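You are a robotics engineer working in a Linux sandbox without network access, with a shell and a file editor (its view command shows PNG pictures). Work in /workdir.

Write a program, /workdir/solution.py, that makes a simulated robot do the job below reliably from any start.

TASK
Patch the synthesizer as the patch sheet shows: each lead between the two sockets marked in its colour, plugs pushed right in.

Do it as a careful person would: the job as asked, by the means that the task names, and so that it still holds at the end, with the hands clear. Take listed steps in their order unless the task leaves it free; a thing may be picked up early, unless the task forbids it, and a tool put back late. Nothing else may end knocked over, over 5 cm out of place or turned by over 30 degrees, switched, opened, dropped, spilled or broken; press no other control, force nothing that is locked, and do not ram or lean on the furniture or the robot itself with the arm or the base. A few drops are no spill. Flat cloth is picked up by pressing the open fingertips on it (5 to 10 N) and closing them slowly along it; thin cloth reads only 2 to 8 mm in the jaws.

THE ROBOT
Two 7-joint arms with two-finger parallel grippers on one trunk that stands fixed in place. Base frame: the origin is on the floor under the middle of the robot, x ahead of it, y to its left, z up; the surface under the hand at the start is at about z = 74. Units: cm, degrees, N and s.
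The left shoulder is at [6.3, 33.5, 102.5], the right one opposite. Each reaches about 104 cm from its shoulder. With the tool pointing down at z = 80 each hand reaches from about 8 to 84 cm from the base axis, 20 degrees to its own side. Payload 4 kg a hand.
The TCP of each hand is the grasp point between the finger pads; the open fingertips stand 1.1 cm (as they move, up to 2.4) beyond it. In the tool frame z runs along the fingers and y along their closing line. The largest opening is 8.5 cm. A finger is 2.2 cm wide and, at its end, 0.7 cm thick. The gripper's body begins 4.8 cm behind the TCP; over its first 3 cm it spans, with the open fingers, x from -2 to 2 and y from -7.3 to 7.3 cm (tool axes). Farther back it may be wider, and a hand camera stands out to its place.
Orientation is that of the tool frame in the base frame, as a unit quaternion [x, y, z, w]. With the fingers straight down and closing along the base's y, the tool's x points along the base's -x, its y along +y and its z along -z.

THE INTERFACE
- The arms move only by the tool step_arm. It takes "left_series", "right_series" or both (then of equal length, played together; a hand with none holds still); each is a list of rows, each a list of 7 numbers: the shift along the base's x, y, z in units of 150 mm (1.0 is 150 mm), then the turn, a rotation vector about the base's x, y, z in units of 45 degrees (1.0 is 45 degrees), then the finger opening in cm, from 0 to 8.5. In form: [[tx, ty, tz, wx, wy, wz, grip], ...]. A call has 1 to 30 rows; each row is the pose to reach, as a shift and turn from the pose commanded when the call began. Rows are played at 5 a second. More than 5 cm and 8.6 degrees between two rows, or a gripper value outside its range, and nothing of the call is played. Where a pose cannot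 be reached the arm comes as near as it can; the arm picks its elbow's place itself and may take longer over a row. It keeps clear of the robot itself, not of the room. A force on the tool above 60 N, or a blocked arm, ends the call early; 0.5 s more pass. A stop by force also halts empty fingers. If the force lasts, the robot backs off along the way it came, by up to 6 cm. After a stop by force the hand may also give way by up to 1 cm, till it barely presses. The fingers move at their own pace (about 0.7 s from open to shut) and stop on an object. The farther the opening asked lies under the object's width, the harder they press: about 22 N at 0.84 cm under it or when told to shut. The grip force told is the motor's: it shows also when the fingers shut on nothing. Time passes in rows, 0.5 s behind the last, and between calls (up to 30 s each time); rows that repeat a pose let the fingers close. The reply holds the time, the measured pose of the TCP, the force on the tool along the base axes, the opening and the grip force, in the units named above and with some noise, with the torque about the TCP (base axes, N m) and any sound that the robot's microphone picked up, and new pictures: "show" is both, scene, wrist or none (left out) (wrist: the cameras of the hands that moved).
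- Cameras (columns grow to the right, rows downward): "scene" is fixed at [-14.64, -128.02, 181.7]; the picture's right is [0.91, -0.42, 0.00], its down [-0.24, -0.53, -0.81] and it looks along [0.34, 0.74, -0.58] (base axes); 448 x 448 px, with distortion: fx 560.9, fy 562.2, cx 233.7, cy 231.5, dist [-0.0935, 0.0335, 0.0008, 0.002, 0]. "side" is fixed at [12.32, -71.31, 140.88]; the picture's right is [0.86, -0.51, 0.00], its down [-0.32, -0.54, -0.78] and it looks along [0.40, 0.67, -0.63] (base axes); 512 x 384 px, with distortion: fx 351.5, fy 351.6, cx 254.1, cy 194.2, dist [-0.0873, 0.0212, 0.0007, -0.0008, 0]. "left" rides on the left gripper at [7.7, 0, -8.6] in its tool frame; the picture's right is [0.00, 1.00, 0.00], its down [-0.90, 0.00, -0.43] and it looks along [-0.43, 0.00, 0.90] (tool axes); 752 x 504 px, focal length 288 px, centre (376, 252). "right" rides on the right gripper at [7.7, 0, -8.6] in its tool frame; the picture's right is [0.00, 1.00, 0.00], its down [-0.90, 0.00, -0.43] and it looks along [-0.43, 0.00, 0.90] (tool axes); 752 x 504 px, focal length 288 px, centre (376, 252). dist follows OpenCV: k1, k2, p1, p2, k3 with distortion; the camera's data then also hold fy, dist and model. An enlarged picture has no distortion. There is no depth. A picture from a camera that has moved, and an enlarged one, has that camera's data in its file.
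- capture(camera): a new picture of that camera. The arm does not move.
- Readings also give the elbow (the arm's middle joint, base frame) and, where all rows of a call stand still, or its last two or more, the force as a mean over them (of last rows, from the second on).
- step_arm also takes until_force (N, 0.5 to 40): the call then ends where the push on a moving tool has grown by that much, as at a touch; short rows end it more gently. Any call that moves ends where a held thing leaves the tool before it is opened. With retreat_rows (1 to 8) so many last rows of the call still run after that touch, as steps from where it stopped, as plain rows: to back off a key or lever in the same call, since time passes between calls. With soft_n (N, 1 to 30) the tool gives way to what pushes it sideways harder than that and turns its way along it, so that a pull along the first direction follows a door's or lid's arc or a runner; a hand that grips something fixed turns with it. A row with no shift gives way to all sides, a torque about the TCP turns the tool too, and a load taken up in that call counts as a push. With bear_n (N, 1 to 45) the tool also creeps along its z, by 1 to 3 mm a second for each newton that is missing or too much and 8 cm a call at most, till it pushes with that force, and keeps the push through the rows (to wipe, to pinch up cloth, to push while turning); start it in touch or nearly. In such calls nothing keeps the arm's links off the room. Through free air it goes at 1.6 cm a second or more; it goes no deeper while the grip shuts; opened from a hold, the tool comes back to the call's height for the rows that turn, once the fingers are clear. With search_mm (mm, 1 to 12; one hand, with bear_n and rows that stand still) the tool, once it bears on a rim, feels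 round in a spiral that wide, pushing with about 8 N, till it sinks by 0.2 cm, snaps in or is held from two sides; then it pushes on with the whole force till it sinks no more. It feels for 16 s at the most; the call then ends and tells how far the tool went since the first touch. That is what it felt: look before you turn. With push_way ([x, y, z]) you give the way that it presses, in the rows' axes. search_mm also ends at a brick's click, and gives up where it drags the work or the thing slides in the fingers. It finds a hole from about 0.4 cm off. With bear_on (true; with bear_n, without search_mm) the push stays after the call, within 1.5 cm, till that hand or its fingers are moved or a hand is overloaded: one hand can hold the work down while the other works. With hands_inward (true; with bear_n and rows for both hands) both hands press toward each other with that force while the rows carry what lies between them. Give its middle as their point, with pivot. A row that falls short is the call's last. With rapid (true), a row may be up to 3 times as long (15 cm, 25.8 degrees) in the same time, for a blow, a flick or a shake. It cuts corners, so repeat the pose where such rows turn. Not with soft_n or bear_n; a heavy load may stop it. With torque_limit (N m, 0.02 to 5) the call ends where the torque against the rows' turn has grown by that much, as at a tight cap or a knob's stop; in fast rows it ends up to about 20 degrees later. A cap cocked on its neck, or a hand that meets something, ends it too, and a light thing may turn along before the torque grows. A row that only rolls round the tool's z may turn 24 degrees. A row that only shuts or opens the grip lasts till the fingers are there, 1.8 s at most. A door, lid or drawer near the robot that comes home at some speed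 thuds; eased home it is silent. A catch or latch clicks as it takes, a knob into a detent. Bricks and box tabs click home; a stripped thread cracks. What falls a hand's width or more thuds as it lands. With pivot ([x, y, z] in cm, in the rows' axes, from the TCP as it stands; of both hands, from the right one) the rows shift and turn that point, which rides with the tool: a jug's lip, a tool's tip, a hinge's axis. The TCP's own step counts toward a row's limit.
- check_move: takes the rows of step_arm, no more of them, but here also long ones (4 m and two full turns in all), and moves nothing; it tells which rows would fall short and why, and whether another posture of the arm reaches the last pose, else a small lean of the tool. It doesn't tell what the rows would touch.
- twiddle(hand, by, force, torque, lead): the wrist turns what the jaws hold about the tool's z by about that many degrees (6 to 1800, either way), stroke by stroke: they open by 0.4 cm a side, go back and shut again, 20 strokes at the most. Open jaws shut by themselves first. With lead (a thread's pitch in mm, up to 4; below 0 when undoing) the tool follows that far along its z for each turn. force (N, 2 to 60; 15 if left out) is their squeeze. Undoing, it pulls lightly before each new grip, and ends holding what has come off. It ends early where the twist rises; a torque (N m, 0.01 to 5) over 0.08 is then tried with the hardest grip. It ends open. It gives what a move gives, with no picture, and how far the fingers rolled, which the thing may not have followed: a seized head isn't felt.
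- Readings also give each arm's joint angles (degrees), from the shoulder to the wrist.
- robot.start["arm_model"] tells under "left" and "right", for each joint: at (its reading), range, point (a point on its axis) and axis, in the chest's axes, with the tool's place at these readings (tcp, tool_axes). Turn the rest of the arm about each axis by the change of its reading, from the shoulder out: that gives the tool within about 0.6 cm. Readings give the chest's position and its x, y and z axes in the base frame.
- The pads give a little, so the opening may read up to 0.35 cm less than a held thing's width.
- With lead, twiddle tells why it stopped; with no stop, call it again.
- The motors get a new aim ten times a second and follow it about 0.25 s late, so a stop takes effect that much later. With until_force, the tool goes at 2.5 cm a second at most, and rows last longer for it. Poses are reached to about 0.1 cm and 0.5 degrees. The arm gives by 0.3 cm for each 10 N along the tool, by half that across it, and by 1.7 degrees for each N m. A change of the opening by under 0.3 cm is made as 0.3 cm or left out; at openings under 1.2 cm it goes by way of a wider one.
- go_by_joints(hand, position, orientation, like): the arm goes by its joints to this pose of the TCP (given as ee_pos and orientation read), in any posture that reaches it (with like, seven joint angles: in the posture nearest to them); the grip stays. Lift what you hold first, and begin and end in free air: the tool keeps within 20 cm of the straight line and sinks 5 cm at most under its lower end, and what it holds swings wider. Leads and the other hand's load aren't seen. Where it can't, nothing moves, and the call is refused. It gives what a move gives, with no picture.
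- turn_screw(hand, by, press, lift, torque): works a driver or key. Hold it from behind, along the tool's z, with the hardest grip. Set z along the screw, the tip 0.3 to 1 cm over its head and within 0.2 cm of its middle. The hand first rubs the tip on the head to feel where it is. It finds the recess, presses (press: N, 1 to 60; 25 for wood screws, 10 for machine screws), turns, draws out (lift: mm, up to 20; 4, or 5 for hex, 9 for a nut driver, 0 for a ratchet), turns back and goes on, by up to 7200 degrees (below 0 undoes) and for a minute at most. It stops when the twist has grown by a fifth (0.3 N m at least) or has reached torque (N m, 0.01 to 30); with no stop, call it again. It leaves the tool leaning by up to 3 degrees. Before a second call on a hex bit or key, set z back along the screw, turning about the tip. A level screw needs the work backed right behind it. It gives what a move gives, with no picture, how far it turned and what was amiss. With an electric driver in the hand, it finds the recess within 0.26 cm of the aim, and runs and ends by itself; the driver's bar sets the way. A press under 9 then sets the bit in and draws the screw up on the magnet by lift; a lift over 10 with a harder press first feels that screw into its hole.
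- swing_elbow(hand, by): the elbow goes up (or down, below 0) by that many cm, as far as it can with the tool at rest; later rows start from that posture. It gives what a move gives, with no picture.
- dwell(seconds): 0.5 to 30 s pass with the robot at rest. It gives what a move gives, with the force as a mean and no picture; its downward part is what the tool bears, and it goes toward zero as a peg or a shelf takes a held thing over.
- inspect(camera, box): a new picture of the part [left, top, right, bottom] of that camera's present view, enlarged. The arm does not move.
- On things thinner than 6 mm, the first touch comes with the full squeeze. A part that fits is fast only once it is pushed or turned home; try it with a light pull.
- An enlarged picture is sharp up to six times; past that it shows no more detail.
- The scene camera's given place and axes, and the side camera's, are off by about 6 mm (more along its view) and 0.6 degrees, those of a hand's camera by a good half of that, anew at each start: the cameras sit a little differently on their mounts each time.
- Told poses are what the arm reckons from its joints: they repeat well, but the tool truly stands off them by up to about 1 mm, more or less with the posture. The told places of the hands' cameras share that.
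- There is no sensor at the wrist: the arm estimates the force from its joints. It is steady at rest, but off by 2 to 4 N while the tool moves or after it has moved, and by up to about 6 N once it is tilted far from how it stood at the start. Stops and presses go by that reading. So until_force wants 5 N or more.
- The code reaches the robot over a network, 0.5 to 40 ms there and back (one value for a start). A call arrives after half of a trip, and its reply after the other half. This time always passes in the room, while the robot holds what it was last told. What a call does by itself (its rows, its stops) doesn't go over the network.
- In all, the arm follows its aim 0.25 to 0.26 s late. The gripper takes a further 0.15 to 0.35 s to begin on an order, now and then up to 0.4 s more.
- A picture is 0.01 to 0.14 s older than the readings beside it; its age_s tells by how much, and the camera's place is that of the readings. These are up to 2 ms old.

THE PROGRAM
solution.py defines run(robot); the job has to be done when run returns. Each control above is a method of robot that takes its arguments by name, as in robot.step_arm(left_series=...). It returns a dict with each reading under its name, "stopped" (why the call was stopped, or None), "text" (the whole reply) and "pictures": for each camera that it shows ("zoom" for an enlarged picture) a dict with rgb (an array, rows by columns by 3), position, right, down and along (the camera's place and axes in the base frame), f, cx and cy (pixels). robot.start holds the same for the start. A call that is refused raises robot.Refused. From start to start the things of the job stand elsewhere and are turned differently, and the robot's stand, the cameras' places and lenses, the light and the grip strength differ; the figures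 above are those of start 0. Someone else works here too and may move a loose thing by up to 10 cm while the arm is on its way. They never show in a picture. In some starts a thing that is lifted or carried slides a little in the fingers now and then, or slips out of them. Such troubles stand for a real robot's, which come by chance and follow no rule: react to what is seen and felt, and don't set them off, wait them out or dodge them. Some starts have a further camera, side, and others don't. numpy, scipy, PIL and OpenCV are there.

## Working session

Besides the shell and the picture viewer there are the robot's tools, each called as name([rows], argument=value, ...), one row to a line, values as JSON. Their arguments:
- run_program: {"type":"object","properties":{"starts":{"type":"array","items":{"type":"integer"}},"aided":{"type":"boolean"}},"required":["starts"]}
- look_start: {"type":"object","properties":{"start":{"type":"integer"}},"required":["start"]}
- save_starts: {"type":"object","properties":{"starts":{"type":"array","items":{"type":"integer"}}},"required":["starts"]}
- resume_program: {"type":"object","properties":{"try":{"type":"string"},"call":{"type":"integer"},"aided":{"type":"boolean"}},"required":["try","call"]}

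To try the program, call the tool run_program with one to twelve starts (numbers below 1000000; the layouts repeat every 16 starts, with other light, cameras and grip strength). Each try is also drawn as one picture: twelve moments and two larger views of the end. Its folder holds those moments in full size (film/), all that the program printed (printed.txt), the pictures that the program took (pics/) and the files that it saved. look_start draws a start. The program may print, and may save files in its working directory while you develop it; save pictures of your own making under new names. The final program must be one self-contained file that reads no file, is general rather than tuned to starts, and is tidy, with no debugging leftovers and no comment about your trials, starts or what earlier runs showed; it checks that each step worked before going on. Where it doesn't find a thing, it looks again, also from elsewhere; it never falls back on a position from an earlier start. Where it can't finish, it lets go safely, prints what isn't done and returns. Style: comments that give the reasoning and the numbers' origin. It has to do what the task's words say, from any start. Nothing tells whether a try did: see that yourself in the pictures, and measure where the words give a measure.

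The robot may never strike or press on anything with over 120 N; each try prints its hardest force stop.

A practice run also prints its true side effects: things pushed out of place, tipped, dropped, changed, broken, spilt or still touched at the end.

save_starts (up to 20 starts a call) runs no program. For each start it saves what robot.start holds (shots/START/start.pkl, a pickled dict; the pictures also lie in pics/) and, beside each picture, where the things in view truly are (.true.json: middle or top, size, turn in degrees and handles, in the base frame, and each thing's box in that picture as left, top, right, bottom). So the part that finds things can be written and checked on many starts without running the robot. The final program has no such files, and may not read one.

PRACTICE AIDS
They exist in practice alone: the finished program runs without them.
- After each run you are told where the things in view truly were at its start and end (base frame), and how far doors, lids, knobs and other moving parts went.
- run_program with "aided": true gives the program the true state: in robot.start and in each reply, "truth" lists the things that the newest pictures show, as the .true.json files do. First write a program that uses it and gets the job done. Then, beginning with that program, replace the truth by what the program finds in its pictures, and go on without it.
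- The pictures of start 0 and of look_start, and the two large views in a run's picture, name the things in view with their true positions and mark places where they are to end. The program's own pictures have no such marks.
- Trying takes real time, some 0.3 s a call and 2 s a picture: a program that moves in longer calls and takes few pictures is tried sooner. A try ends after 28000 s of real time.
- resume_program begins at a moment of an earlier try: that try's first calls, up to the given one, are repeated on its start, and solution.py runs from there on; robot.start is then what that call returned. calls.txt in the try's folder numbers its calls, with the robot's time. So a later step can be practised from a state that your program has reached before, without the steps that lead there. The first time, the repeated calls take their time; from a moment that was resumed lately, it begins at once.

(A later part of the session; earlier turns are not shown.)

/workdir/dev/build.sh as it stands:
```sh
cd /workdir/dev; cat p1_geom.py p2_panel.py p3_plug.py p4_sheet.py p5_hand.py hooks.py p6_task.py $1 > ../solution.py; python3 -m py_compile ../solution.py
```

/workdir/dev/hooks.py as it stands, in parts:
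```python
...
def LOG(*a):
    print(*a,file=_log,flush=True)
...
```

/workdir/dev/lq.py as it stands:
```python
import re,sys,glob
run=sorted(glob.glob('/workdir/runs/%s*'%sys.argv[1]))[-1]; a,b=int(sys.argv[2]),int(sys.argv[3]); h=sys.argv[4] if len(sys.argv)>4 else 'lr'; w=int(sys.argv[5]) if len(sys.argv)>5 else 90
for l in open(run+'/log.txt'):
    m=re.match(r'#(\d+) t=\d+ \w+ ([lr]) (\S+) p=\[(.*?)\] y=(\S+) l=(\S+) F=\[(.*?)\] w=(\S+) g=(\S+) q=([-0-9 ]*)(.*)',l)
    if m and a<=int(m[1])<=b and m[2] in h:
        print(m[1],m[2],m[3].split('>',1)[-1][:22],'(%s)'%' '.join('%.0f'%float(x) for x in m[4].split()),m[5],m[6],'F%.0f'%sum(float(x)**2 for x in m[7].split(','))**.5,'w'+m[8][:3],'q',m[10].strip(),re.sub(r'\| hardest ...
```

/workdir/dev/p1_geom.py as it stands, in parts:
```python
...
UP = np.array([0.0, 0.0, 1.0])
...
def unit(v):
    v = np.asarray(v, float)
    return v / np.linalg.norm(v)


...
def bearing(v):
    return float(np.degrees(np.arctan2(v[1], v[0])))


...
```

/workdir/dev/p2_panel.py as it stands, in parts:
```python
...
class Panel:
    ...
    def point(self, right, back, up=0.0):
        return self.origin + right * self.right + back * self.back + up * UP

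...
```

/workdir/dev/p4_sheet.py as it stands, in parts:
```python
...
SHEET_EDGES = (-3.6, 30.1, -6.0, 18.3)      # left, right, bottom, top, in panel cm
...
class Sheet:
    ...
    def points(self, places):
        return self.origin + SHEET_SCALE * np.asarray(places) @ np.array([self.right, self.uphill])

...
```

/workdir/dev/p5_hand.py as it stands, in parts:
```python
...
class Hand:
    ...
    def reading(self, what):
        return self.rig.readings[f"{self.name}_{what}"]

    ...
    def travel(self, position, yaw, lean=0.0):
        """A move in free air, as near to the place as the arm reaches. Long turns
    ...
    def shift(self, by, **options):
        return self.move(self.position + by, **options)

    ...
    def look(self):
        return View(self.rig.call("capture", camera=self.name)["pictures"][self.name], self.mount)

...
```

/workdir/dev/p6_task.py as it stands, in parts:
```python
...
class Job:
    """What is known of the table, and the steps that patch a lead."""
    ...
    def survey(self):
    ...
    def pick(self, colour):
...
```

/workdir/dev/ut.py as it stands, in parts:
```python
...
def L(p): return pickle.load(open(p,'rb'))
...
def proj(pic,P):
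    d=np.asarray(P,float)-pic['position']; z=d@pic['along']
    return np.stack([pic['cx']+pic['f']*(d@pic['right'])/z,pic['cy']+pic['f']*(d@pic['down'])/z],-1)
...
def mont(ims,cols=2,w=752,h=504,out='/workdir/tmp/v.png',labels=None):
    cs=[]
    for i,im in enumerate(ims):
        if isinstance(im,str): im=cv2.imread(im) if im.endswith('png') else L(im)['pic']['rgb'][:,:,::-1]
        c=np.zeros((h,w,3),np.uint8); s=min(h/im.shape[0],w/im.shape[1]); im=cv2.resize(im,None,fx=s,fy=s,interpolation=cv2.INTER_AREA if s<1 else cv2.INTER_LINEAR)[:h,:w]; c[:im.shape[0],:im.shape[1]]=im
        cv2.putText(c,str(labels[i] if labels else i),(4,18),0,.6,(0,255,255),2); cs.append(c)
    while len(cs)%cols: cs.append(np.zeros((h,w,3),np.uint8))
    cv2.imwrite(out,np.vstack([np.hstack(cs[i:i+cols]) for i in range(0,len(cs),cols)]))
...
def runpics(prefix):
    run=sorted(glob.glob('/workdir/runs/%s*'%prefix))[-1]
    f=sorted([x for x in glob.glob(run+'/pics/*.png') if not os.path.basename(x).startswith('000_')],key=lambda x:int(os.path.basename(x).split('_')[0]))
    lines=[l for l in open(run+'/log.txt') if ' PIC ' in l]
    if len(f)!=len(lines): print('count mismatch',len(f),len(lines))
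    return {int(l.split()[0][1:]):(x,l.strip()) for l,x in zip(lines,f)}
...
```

View /workdir/tmp/v.png

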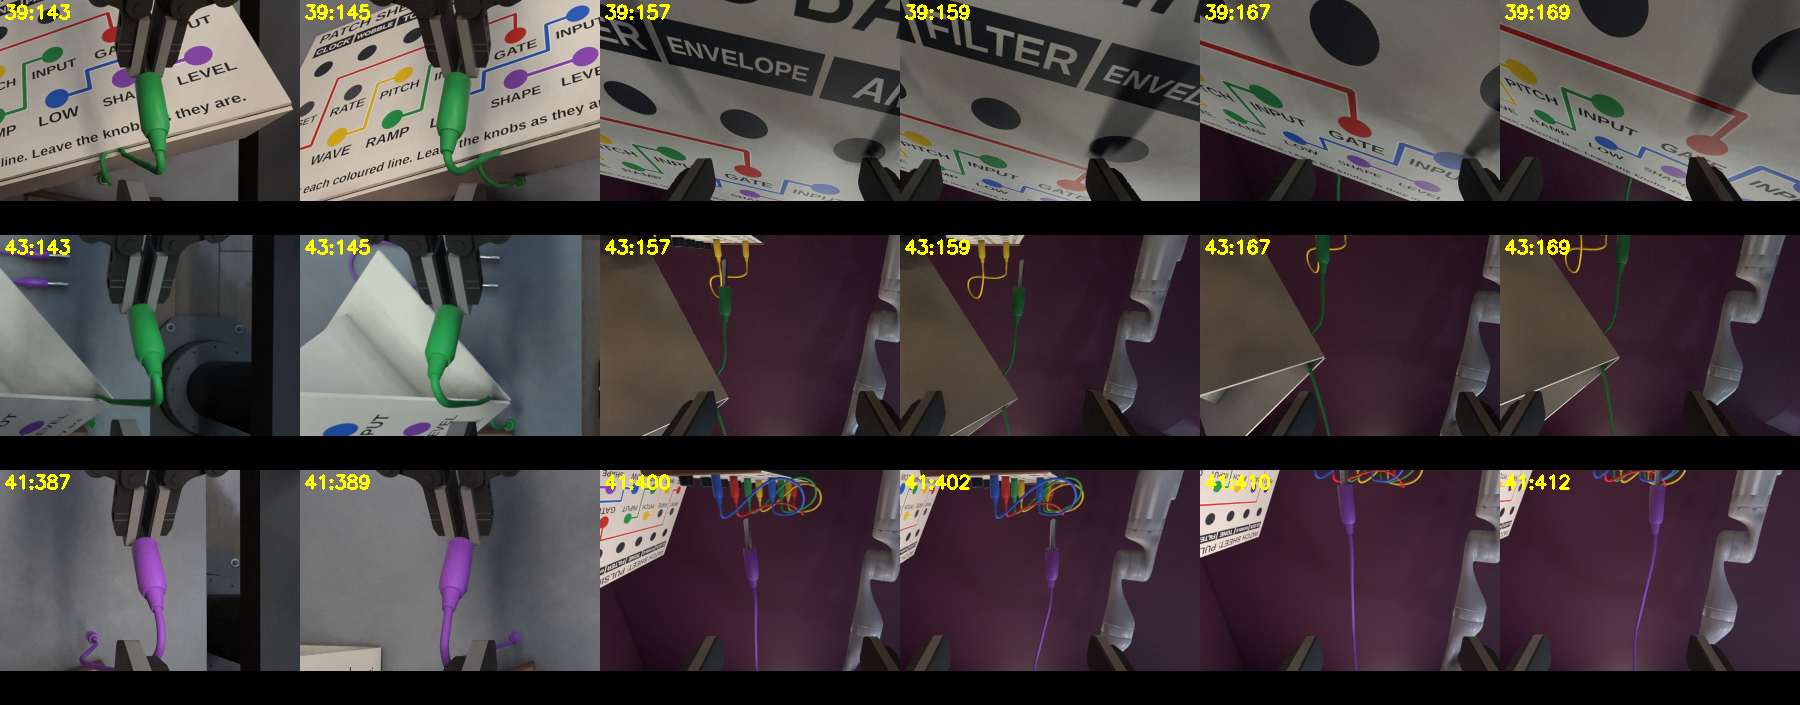

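```bash
cd /workdir/dev; python3 -c "
from ut import *
ims=[];lab=[]
for r in ('020_start39','020_start43'):
    P=runpics(r); ks=[k for k in P if 110<=k<=135]
    print([(k,P[k][1][-30:]) for k in ks])
    ims+=['/workdir/runs/%s/pics/000_scene.png'%r,'/workdir/runs/%s/pics/000_left.png'%r,P[ks[-3]][0]]; lab+=[r[-2:],'',ks[-3]]
mont(ims,3,620,448,labels=lab)"; python3 lq.py 020_start39 120 136 r 50;python3 lq.py 020_start43 120 136 r 50; ls /workdir/shots | head -30
```

```text
[(110, 'second>check_grip>look_closely'), (112, 'sert>sight_socket>look_closely'), (124, 'ght attempt>pick>seek>aim>look'), (129, '_all>attempt>pick>look_closely'), (131, '_all>attempt>pick>look_closely')]
[(110, '>plug_second>follow_panel>look'), (111, 'second>check_grip>look_closely'), (113, 'sert>sight_socket>look_closely'), (125, 'ght attempt>pick>seek>aim>look'), (129, '_all>attempt>pick>look_closely'), (131, '_all>attempt>pick>look_closely')]
123 r glide (39 -10 106) 180 -5 F1 w8.5 q 41 10 5 92 2 74 -37 
125 r glide (40 -1 105) -86 -3 F2 w2.2 q 35 22 -10 79 2 78 50 
126 r glide (41 8 104) 9 0 F2 w2.2 q 34 36 -31 62 17 86 128 
127 r glide>mind_elbow (41 8 104) 9 0 F2 w2.2 q 40 34 -18 63 10 85 132 right hand out of reach, approached as far as the 
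128 r glide (42 3 94) 9 0 F2 w2.2 q 34 33 -19 82 11 66 135 
130 r glide (40 13 94) 9 0 F2 w2.2 q 45 42 -17 66 12 74 128 
132 r glide (41 8 83) 10 -0 F3 w2.2 q 40 45 -16 84 14 53 131 
133 r glide (41 8 79) 10 -0 F2 w2.2 q 40 48 -15 86 15 48 130 
134 r glide (41 8 77) 10 0 F2 w2.2 q 40 50 -15 86 16 45 129 
135 r pick>set_grip>rest (41 8 76) 10 0 F2 w0.5 q 40 50 -15 86 16 45 129 
136 r glide (41 8 115) 10 -0 F5 w0.6 q 42 36 -20 40 12 106 135 
124 r glide (42 -26 106) 180 -5 F2 w8.5 q 19 5 9 98 0 72 -10 
126 r glide (50 -18 105) -91 -2 F2 w2.2 q 13 22 -6 78 -0 80 70 
127 r glide (58 -10 104) -10 -0 F1 w2.2 q 15 39 -20 54 12 89 138 
128 r glide (57 -15 95) -10 0 F2 w2.2 q 8 38 -21 74 14 70 141 
130 r glide (59 -5 94) -10 -0 F2 w2.2 q 19 46 -20 59 15 78 134 
132 r glide (58 -10 82) -6 -0 F2 w2.2 q 13 49 -19 77 17 57 138 
133 r glide>mind_elbow (58 -10 83) -6 -0 F1 w2.2 q 19 47 -9 78 8 56 145 right hand out of reach, approached as far as the 
134 r glide (58 -10 78) -6 0 F1 w2.2 q 19 51 -8 79 9 51 144 
135 r glide (58 -10 77) -6 0 F1 w2.2 q 20 53 -8 79 9 49 143 
136 r pick>set_grip>rest (58 -10 77) -6 -0 F2 w0.5 q 19 53 -9 79 9 49 144 
0
1
10
11
12
13
14
15
2
3
4
5
6
7
8
9
```

View /workdir/tmp/v.png

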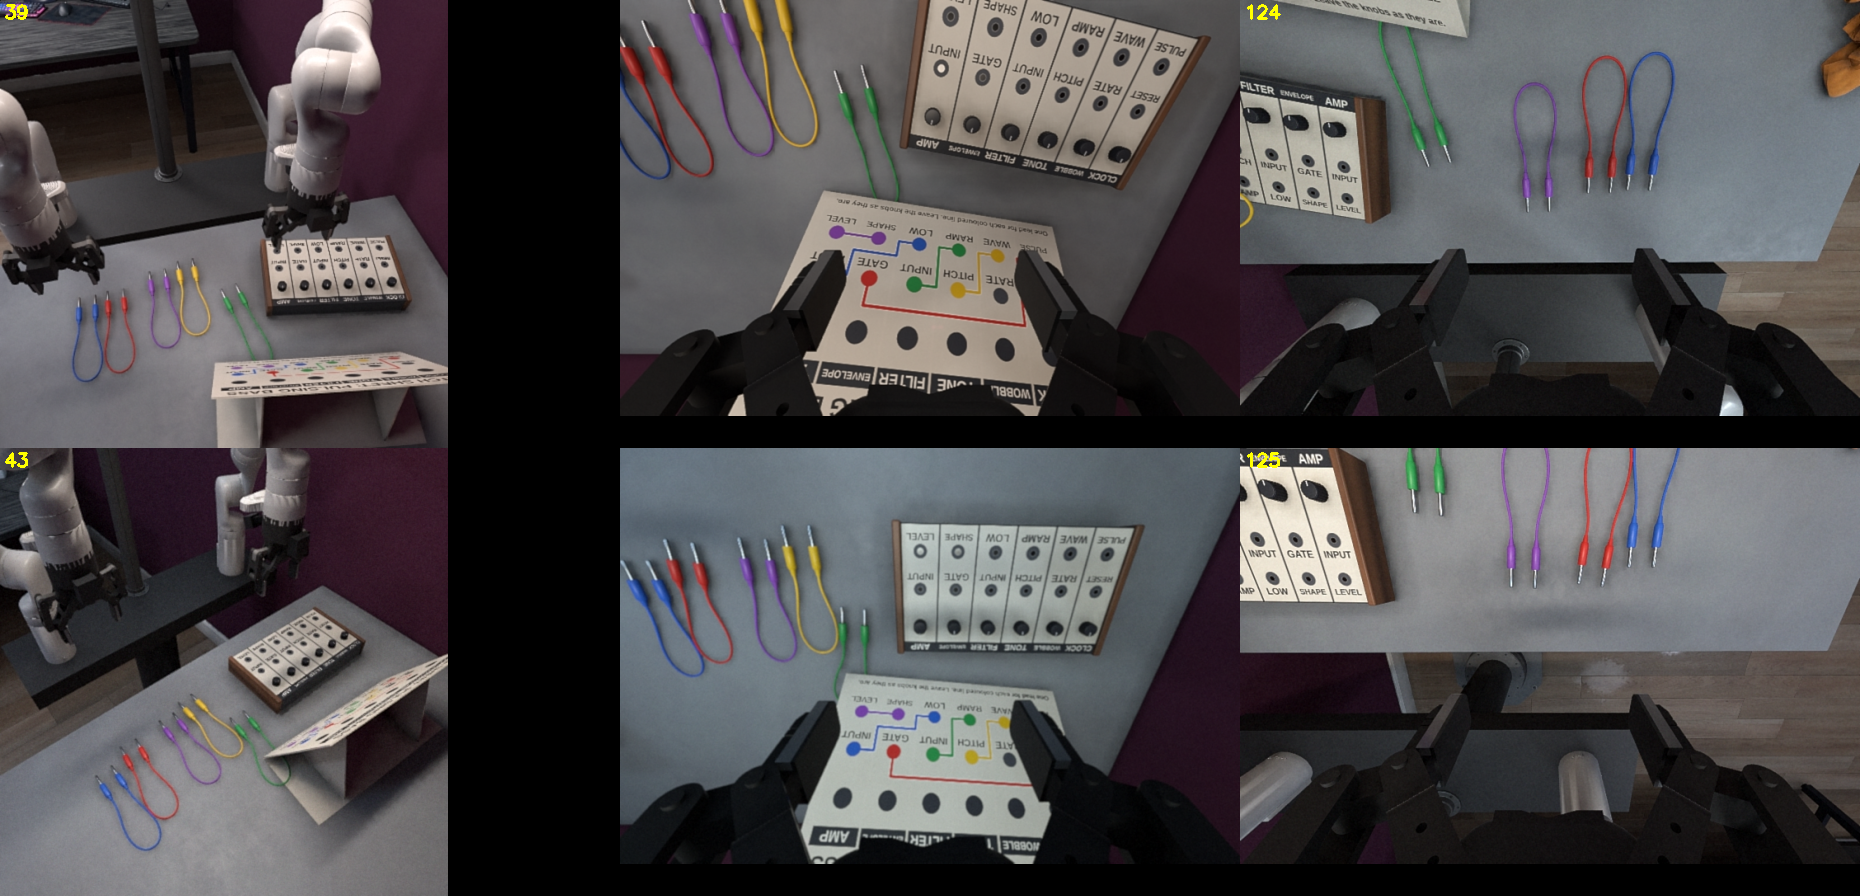

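```bash
cd /workdir/dev; python3 - <<'EOF'
from ut import *
ims=[];lab=[]
for k in range(16):
    things={}
    for f in glob.glob('/workdir/shots/%d/pics/*.true.json'%k):
        j=json.load(open(f)); j=j if isinstance(j,list) else j.get('things',j)
        for t in j:
            things[t['name']+str(np.round(t.get('centre',[0])[:2]))]=t
    if k==7: print([ {a:b for a,b in t.items() if a!='box'} for t in things.values() if 'sheet' in t['name'] or 'green' in t['name']])
    g=[t for t in things.values() if t['name']=='green patch lead'][0]
    s=L('/workdir/shots/%d/start.pkl'%k)['pictures']
    best=None
    pic=s['scene']; c=proj(pic,np.array(g['centre'])+(5,0,0)).astype(int); h=60
    im=cv2.copyMakeBorder(pic['rgb'][:,:,::-1],h,h,h,h,0)[c[1]:c[1]+2*h,c[0]:c[0]+2*h]
    ims.append(np.clip(im*1.4,0,255).astype(np.uint8)); lab.append(k)
mont(ims,8,230,230,labels=lab)
EOF
```

```text
[{'name': 'green patch lead', 'centre': [53.9, 12.3, 74.4], 'corners': [[46.0, 12.6, 74.7], [46.7, 8.8, 74.7], [60.2, 11.7, 74.6], [60.1, 14.7, 74.3]], 'top_z': 74.7}, {'name': 'green plug', 'centre': [43.2, 8.1, 74.7], 'size': [1.4, 1.4, 7.4], 'yaw': -79.0, 'tilt': 90, 'foot_top_z': [74.0, 75.4]}, {'name': 'green plug', 'centre': [42.5, 12.0, 74.7], 'size': [1.4, 1.4, 7.4], 'yaw': 101.0, 'tilt': 90, 'foot_top_z': [73.9, 75.5]}]
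```

View /workdir/tmp/v.png

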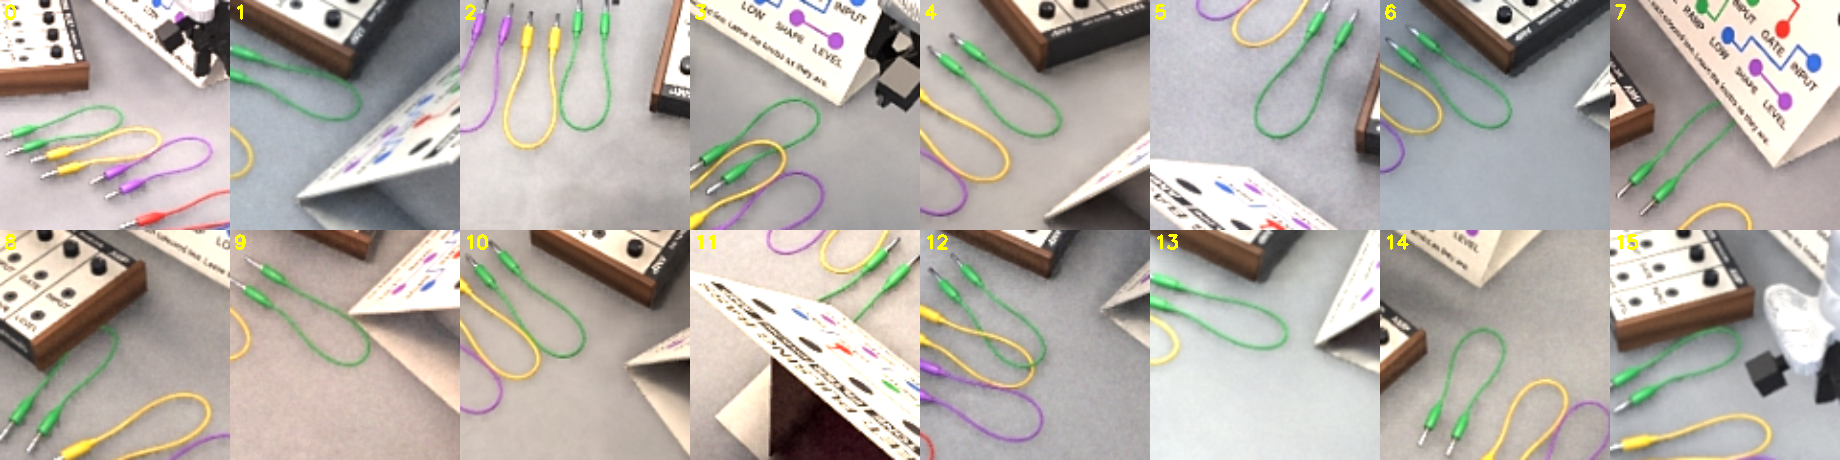

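```bash
cd /workdir/dev; cat > x1.py <<'EOF'

def run(robot):
    job=Job(robot); left=job.left; right=job.right
    job.survey(); job.pick('green')
    sh=job.sheet; l,r,b,t=SHEET_EDGES
    cs=sh.points([(l,b),(r,b),(r,t),(l,t)]); LOG('sheet',cs.round(1).tolist(),bearing(sh.back))
    _pickle.dump(dict(panel=(job.panel.origin,job.panel.yaw),sheet=(sh.origin,bearing(sh.back)),ml=left.mount,mr=right.mount,held=(right.held.tip,right.held.axis),yl=left.yaw,yr=right.yaw),open('state.pkl','wb'))
    left.travel(job.panel.point(16,8,32),110,20)
    def shots():
        left.look(); LOG('F',right.reading('ft_force'))
    shots()
    right.shift(2*UP); 
    way=unit(-sh.back+0.6*sh.right+0.2*UP)
    for k in range(5):
        right.shift(4.5*way,pace=0.4,touch=9); shots()
EOF
sh build.sh x1.py
```

```text
(no output)
```

run_program(starts=[7,11])

```text
start 7: the program ran to its end; ended at 140 s after 66 calls; force stops 0; side effects: green lead a is still touched; picture: runs/021_start7/film.png
truly, at the start (base frame, cm): red patch lead middle [48.8, -18.4, 74.3]; red plug middle [37.7, -20.5, 74.7], turned -90.0 degrees; red plug middle [37.7, -16.5, 74.7], turned 91.0 degrees; yellow patch lead middle [43.7, 0.0, 74.3]; yellow plug middle [32.6, -2.0, 74.7], turned -90.0 degrees; yellow plug middle [32.6, 2.0, 74.7], turned 90.0 degrees; green patch lead middle [53.9, 12.3, 74.4]; green plug middle [43.2, 8.1, 74.7], turned -79.0 degrees; green plug middle [42.5, 12.0, 74.7], turned 101.0 degrees; blue patch lead middle [49.2, -25.7, 74.3]; blue plug middle [38.1, -27.5, 74.7], turned -91.0 degrees; blue plug middle [38.1, -23.6, 74.7], turned 89.0 degrees; purple patch lead middle [45.2, -7.4, 74.3]; purple plug middle [34.1, -9.5, 74.7], turned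 -90.0 degrees; purple plug middle [34.1, -5.5, 74.7], turned 91.0 degrees; synthesizer envelope knob middle [46.2, 26.4, 80.0], turned to 135.0 degrees (shut 0.0, open 270.0)
truly, at the end (base frame, cm): red patch lead middle [48.8, -18.4, 74.3]; red plug middle [37.7, -20.5, 74.7], turned -90.0 degrees; red plug middle [37.7, -16.5, 74.7], turned 91.0 degrees; yellow patch lead middle [43.2, -0.6, 74.3]; yellow plug middle [32.6, -2.0, 74.7], turned -91.0 degrees; yellow plug middle [31.7, 1.9, 74.7], turned 86.0 degrees; green patch lead middle [34.9, 1.7, 76.8]; green plug middle [22.5, 0.3, 80.5], turned -69.0 degrees; green plug middle [29.5, 12.5, 74.7], turned -138.0 degrees; blue patch lead middle [49.2, -25.7, 74.3]; blue plug middle [38.1, -27.5, 74.7], turned -91.0 degrees; blue plug middle [38.1, -23.6, 74.7], turned 89.0 degrees; purple patch lead middle [45.2, -7.5, 74.3]; purple plug middle [34.1, -9.5, 74.7], turned -90.0 degrees; purple plug middle [34.1, -5.5, 74.7], turned 91.0 degrees; synthesizer filter knob middle [47.2, 31.6, 80.0], turned to 135.0 degrees (shut 0.0, open 270.0)
truly, parts that move: synthesizer envelope knob turns from 0 (shut) to 270 (open) degrees: 135 at the start, 135 to 135 on the way, 135 at the end; synthesizer amp knob turns from 0 (shut) to 270 (open) degrees: 135 at the start, 135 to 135 on the way, 135 at the end; synthesizer filter knob turns from 0 (shut) to 270 (open) degrees: 135 at the start, 135 to 135 on the way, 135 at the end; synthesizer tone knob turns from 0 (shut) to 270 (open) degrees: 135 at the start, 135 to 135 on the way, 135 at the end; synthesizer clock knob turns from 0 (shut) to 270 (open) degrees: 135 at the start, 135 to 135 on the way, 135 at the end

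start 11: the program ran to its end; ended at 124 s after 62 calls; force stops 0; side effects: green lead a is still touched; picture: runs/021_start11/film.png
truly, at the start (base frame, cm): red patch lead middle [60.8, -34.8, 74.3]; red plug middle [49.5, -35.7, 74.7], turned -97.0 degrees; red plug middle [50.0, -31.8, 74.7], turned 83.0 degrees; yellow patch lead middle [58.7, -15.0, 74.3]; yellow plug middle [47.6, -17.0, 74.7], turned -90.0 degrees; yellow plug middle [47.6, -13.0, 74.7], turned 90.0 degrees; green patch lead middle [71.1, -10.5, 74.5]; green plug middle [60.0, -10.4, 74.7], turned -96.0 degrees; green plug middle [60.4, -6.5, 74.7], turned 84.0 degrees; blue patch lead middle [63.7, -41.6, 74.4]; blue plug middle [52.6, -43.4, 74.7], turned -90.0 degrees; blue plug middle [52.6, -39.4, 74.7], turned 90.0 degrees; purple patch lead middle [60.5, -22.9, 74.3]; purple plug middle [49.3, -24.2, 74.7], turned -94.0 degrees; purple plug middle [49.5, -20.2, 74.7], turned 87.0 degrees; synthesizer amp knob middle [58.2, 3.7, 80.0], turned to 135.0 degrees (shut 0.0, open 270.0)
truly, at the end (base frame, cm): red patch lead middle [60.8, -34.8, 74.3]; red plug middle [49.5, -35.7, 74.7], turned -97.0 degrees; red plug middle [50.0, -31.8, 74.7], turned 83.0 degrees; yellow patch lead middle [58.8, -14.8, 74.3]; yellow plug middle [47.6, -17.0, 74.7], turned -90.0 degrees; yellow plug middle [47.8, -13.1, 74.7], turned 97.0 degrees; green patch lead middle [54.2, -12.6, 76.4]; green plug middle [39.7, -19.7, 80.4], turned 101.0 degrees; green plug middle [50.4, -1.8, 74.7], turned -116.0 degrees; blue patch lead middle [63.7, -41.6, 74.4]; blue plug middle [52.6, -43.4, 74.7], turned -90.0 degrees; blue plug middle [52.6, -39.4, 74.7], turned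 90.0 degrees; purple patch lead middle [60.5, -22.9, 74.3]; purple plug middle [49.3, -24.2, 74.7], turned -94.0 degrees; purple plug middle [49.5, -20.2, 74.7], turned 87.0 degrees; synthesizer amp knob middle [58.2, 3.7, 80.0], turned to 135.0 degrees (shut 0.0, open 270.0)
truly, parts that move: synthesizer amp knob turns from 0 (shut) to 270 (open) degrees: 135 at the start, 135 to 135 on the way, 135 at the end; synthesizer tone knob turns from 0 (shut) to 270 (open) degrees: 135 at the start, 135 to 135 on the way, 135 at the end; synthesizer filter knob turns from 0 (shut) to 270 (open) degrees: 135 at the start, 135 to 135 on the way, 135 at the end; synthesizer envelope knob turns from 0 (shut) to 270 (open) degrees: 135 at the start, 135 to 135 on the way, 135 at the end; synthesizer clock knob turns from 0 (shut) to 270 (open) degrees: 135 at the start, 135 to 135 on the way, 135 at the end
```

```bash
cd /workdir/dev; grep -hE "^sheet|^F|found|  plug" ../runs/021_*/log.txt; python3 -c "
from ut import *
ims=[];lab=[]
for r in ('021_start7','021_start11'):
    P=runpics(r); ks=list(P)[-6:]; print(ks)
    ims+=[cv2.imread(P[k][0])[:330,130:600] for k in ks]; lab+=ks
mont(ims,4,470,330,labels=lab)"
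```

```text
  found [(0.64, array([56.53, -9.42, 73.35]), 171), (0.62, array([56.95, -5.44, 73.49]), 170)]
  plug [56.35 -9.97 74.74] [-0.99  0.11 -0.01] 0.9180327868852459
sheet [[74.2, 30.9, 75.2], [69.8, -9.6, 75.2], [84.4, -11.2, 100.7], [88.8, 29.3, 100.7]] -6.203007724431714
F [1.2, -1.1, 2.8]
F [-0.5, 0.1, -0.6]
F [1.5, -0.6, -0.9]
F [0.9, 0.3, -0.8]
F [3.1, -0.3, -1.0]
F [2.1, -0.4, -2.3]
  found [(0.86, array([39.74,  7.74, 74.01]), -172), (0.73, array([39.06, 11.56, 74.16]), -173)]
  plug [39.73  7.41 74.69] [-0.98 -0.19 -0.01] 0.9053030303030303
sheet [[64.2, 44.0, 75.2], [57.0, 3.8, 75.2], [71.5, 1.2, 100.7], [78.7, 41.4, 100.7]] -10.144063466106346
F [-0.5, 0.0, 1.5]
F [1.6, 1.0, -0.6]
F [0.3, -0.3, 1.0]
F [1.2, -1.0, 0.9]
F [0.1, 1.7, -0.4]
F [0.5, 1.0, -0.3]
[55, 58, 60, 62, 64, 66]
[51, 54, 56, 58, 60, 62]
```

View /workdir/tmp/v.png

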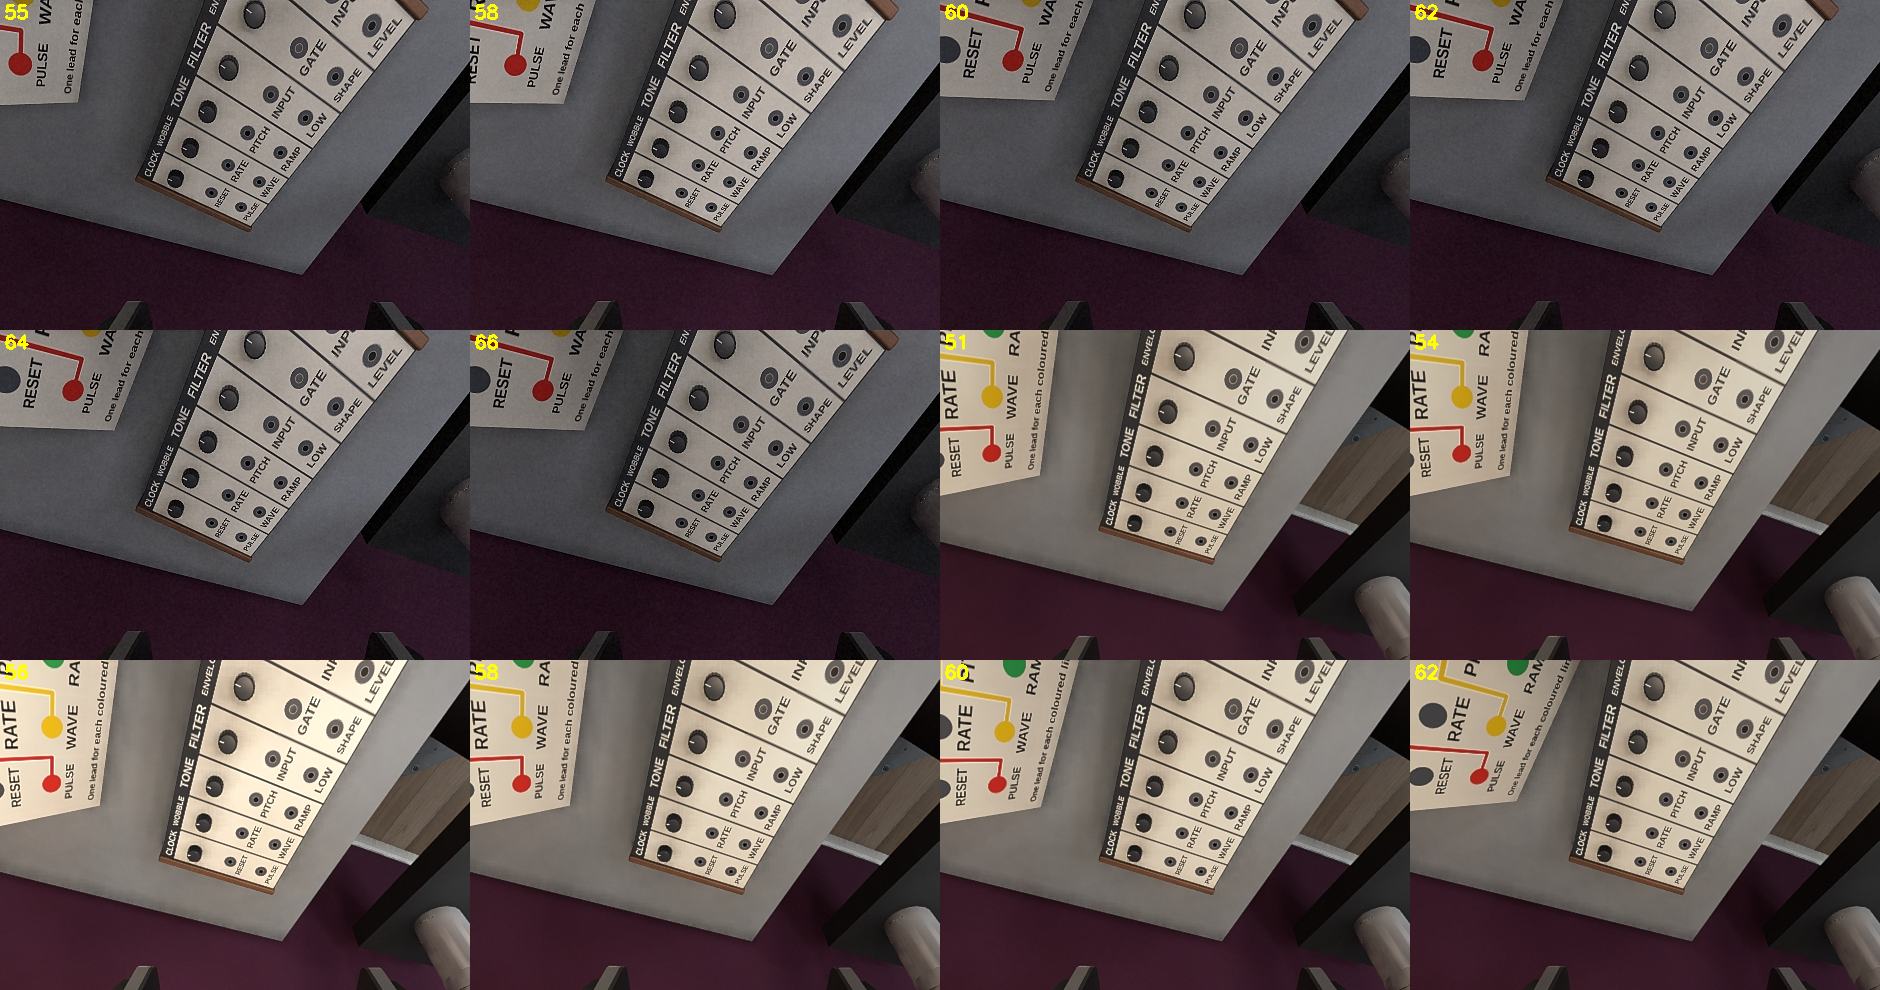

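```bash
cd /workdir/dev; ls ../runs/021_start7/film | tail -5; python3 -c "
from ut import *
ims=[]
for r in ('021_start7','021_start11'):
    f=sorted(glob.glob('/workdir/runs/%s/film/*'%r)); print([(os.path.basename(x),cv2.imread(x).shape) for x in f[-3:]])
    a=cv2.imread('/workdir/runs/%s/film.png'%r); print(a.shape); h=a.shape[0]; ims.append(a[int(h*.5):])
mont(ims,1,1300,600)"
```

```text
07_97s.png
08_109s.png
09_115s.png
10_132s.png
11_140s.png
[('09_115s.png', (400, 640, 3)), ('10_132s.png', (400, 640, 3)), ('11_140s.png', (400, 640, 3))]
(1000, 1280, 3)
[('09_108s.png', (400, 640, 3)), ('10_116s.png', (400, 640, 3)), ('11_124s.png', (400, 640, 3))]
(1000, 1280, 3)
```

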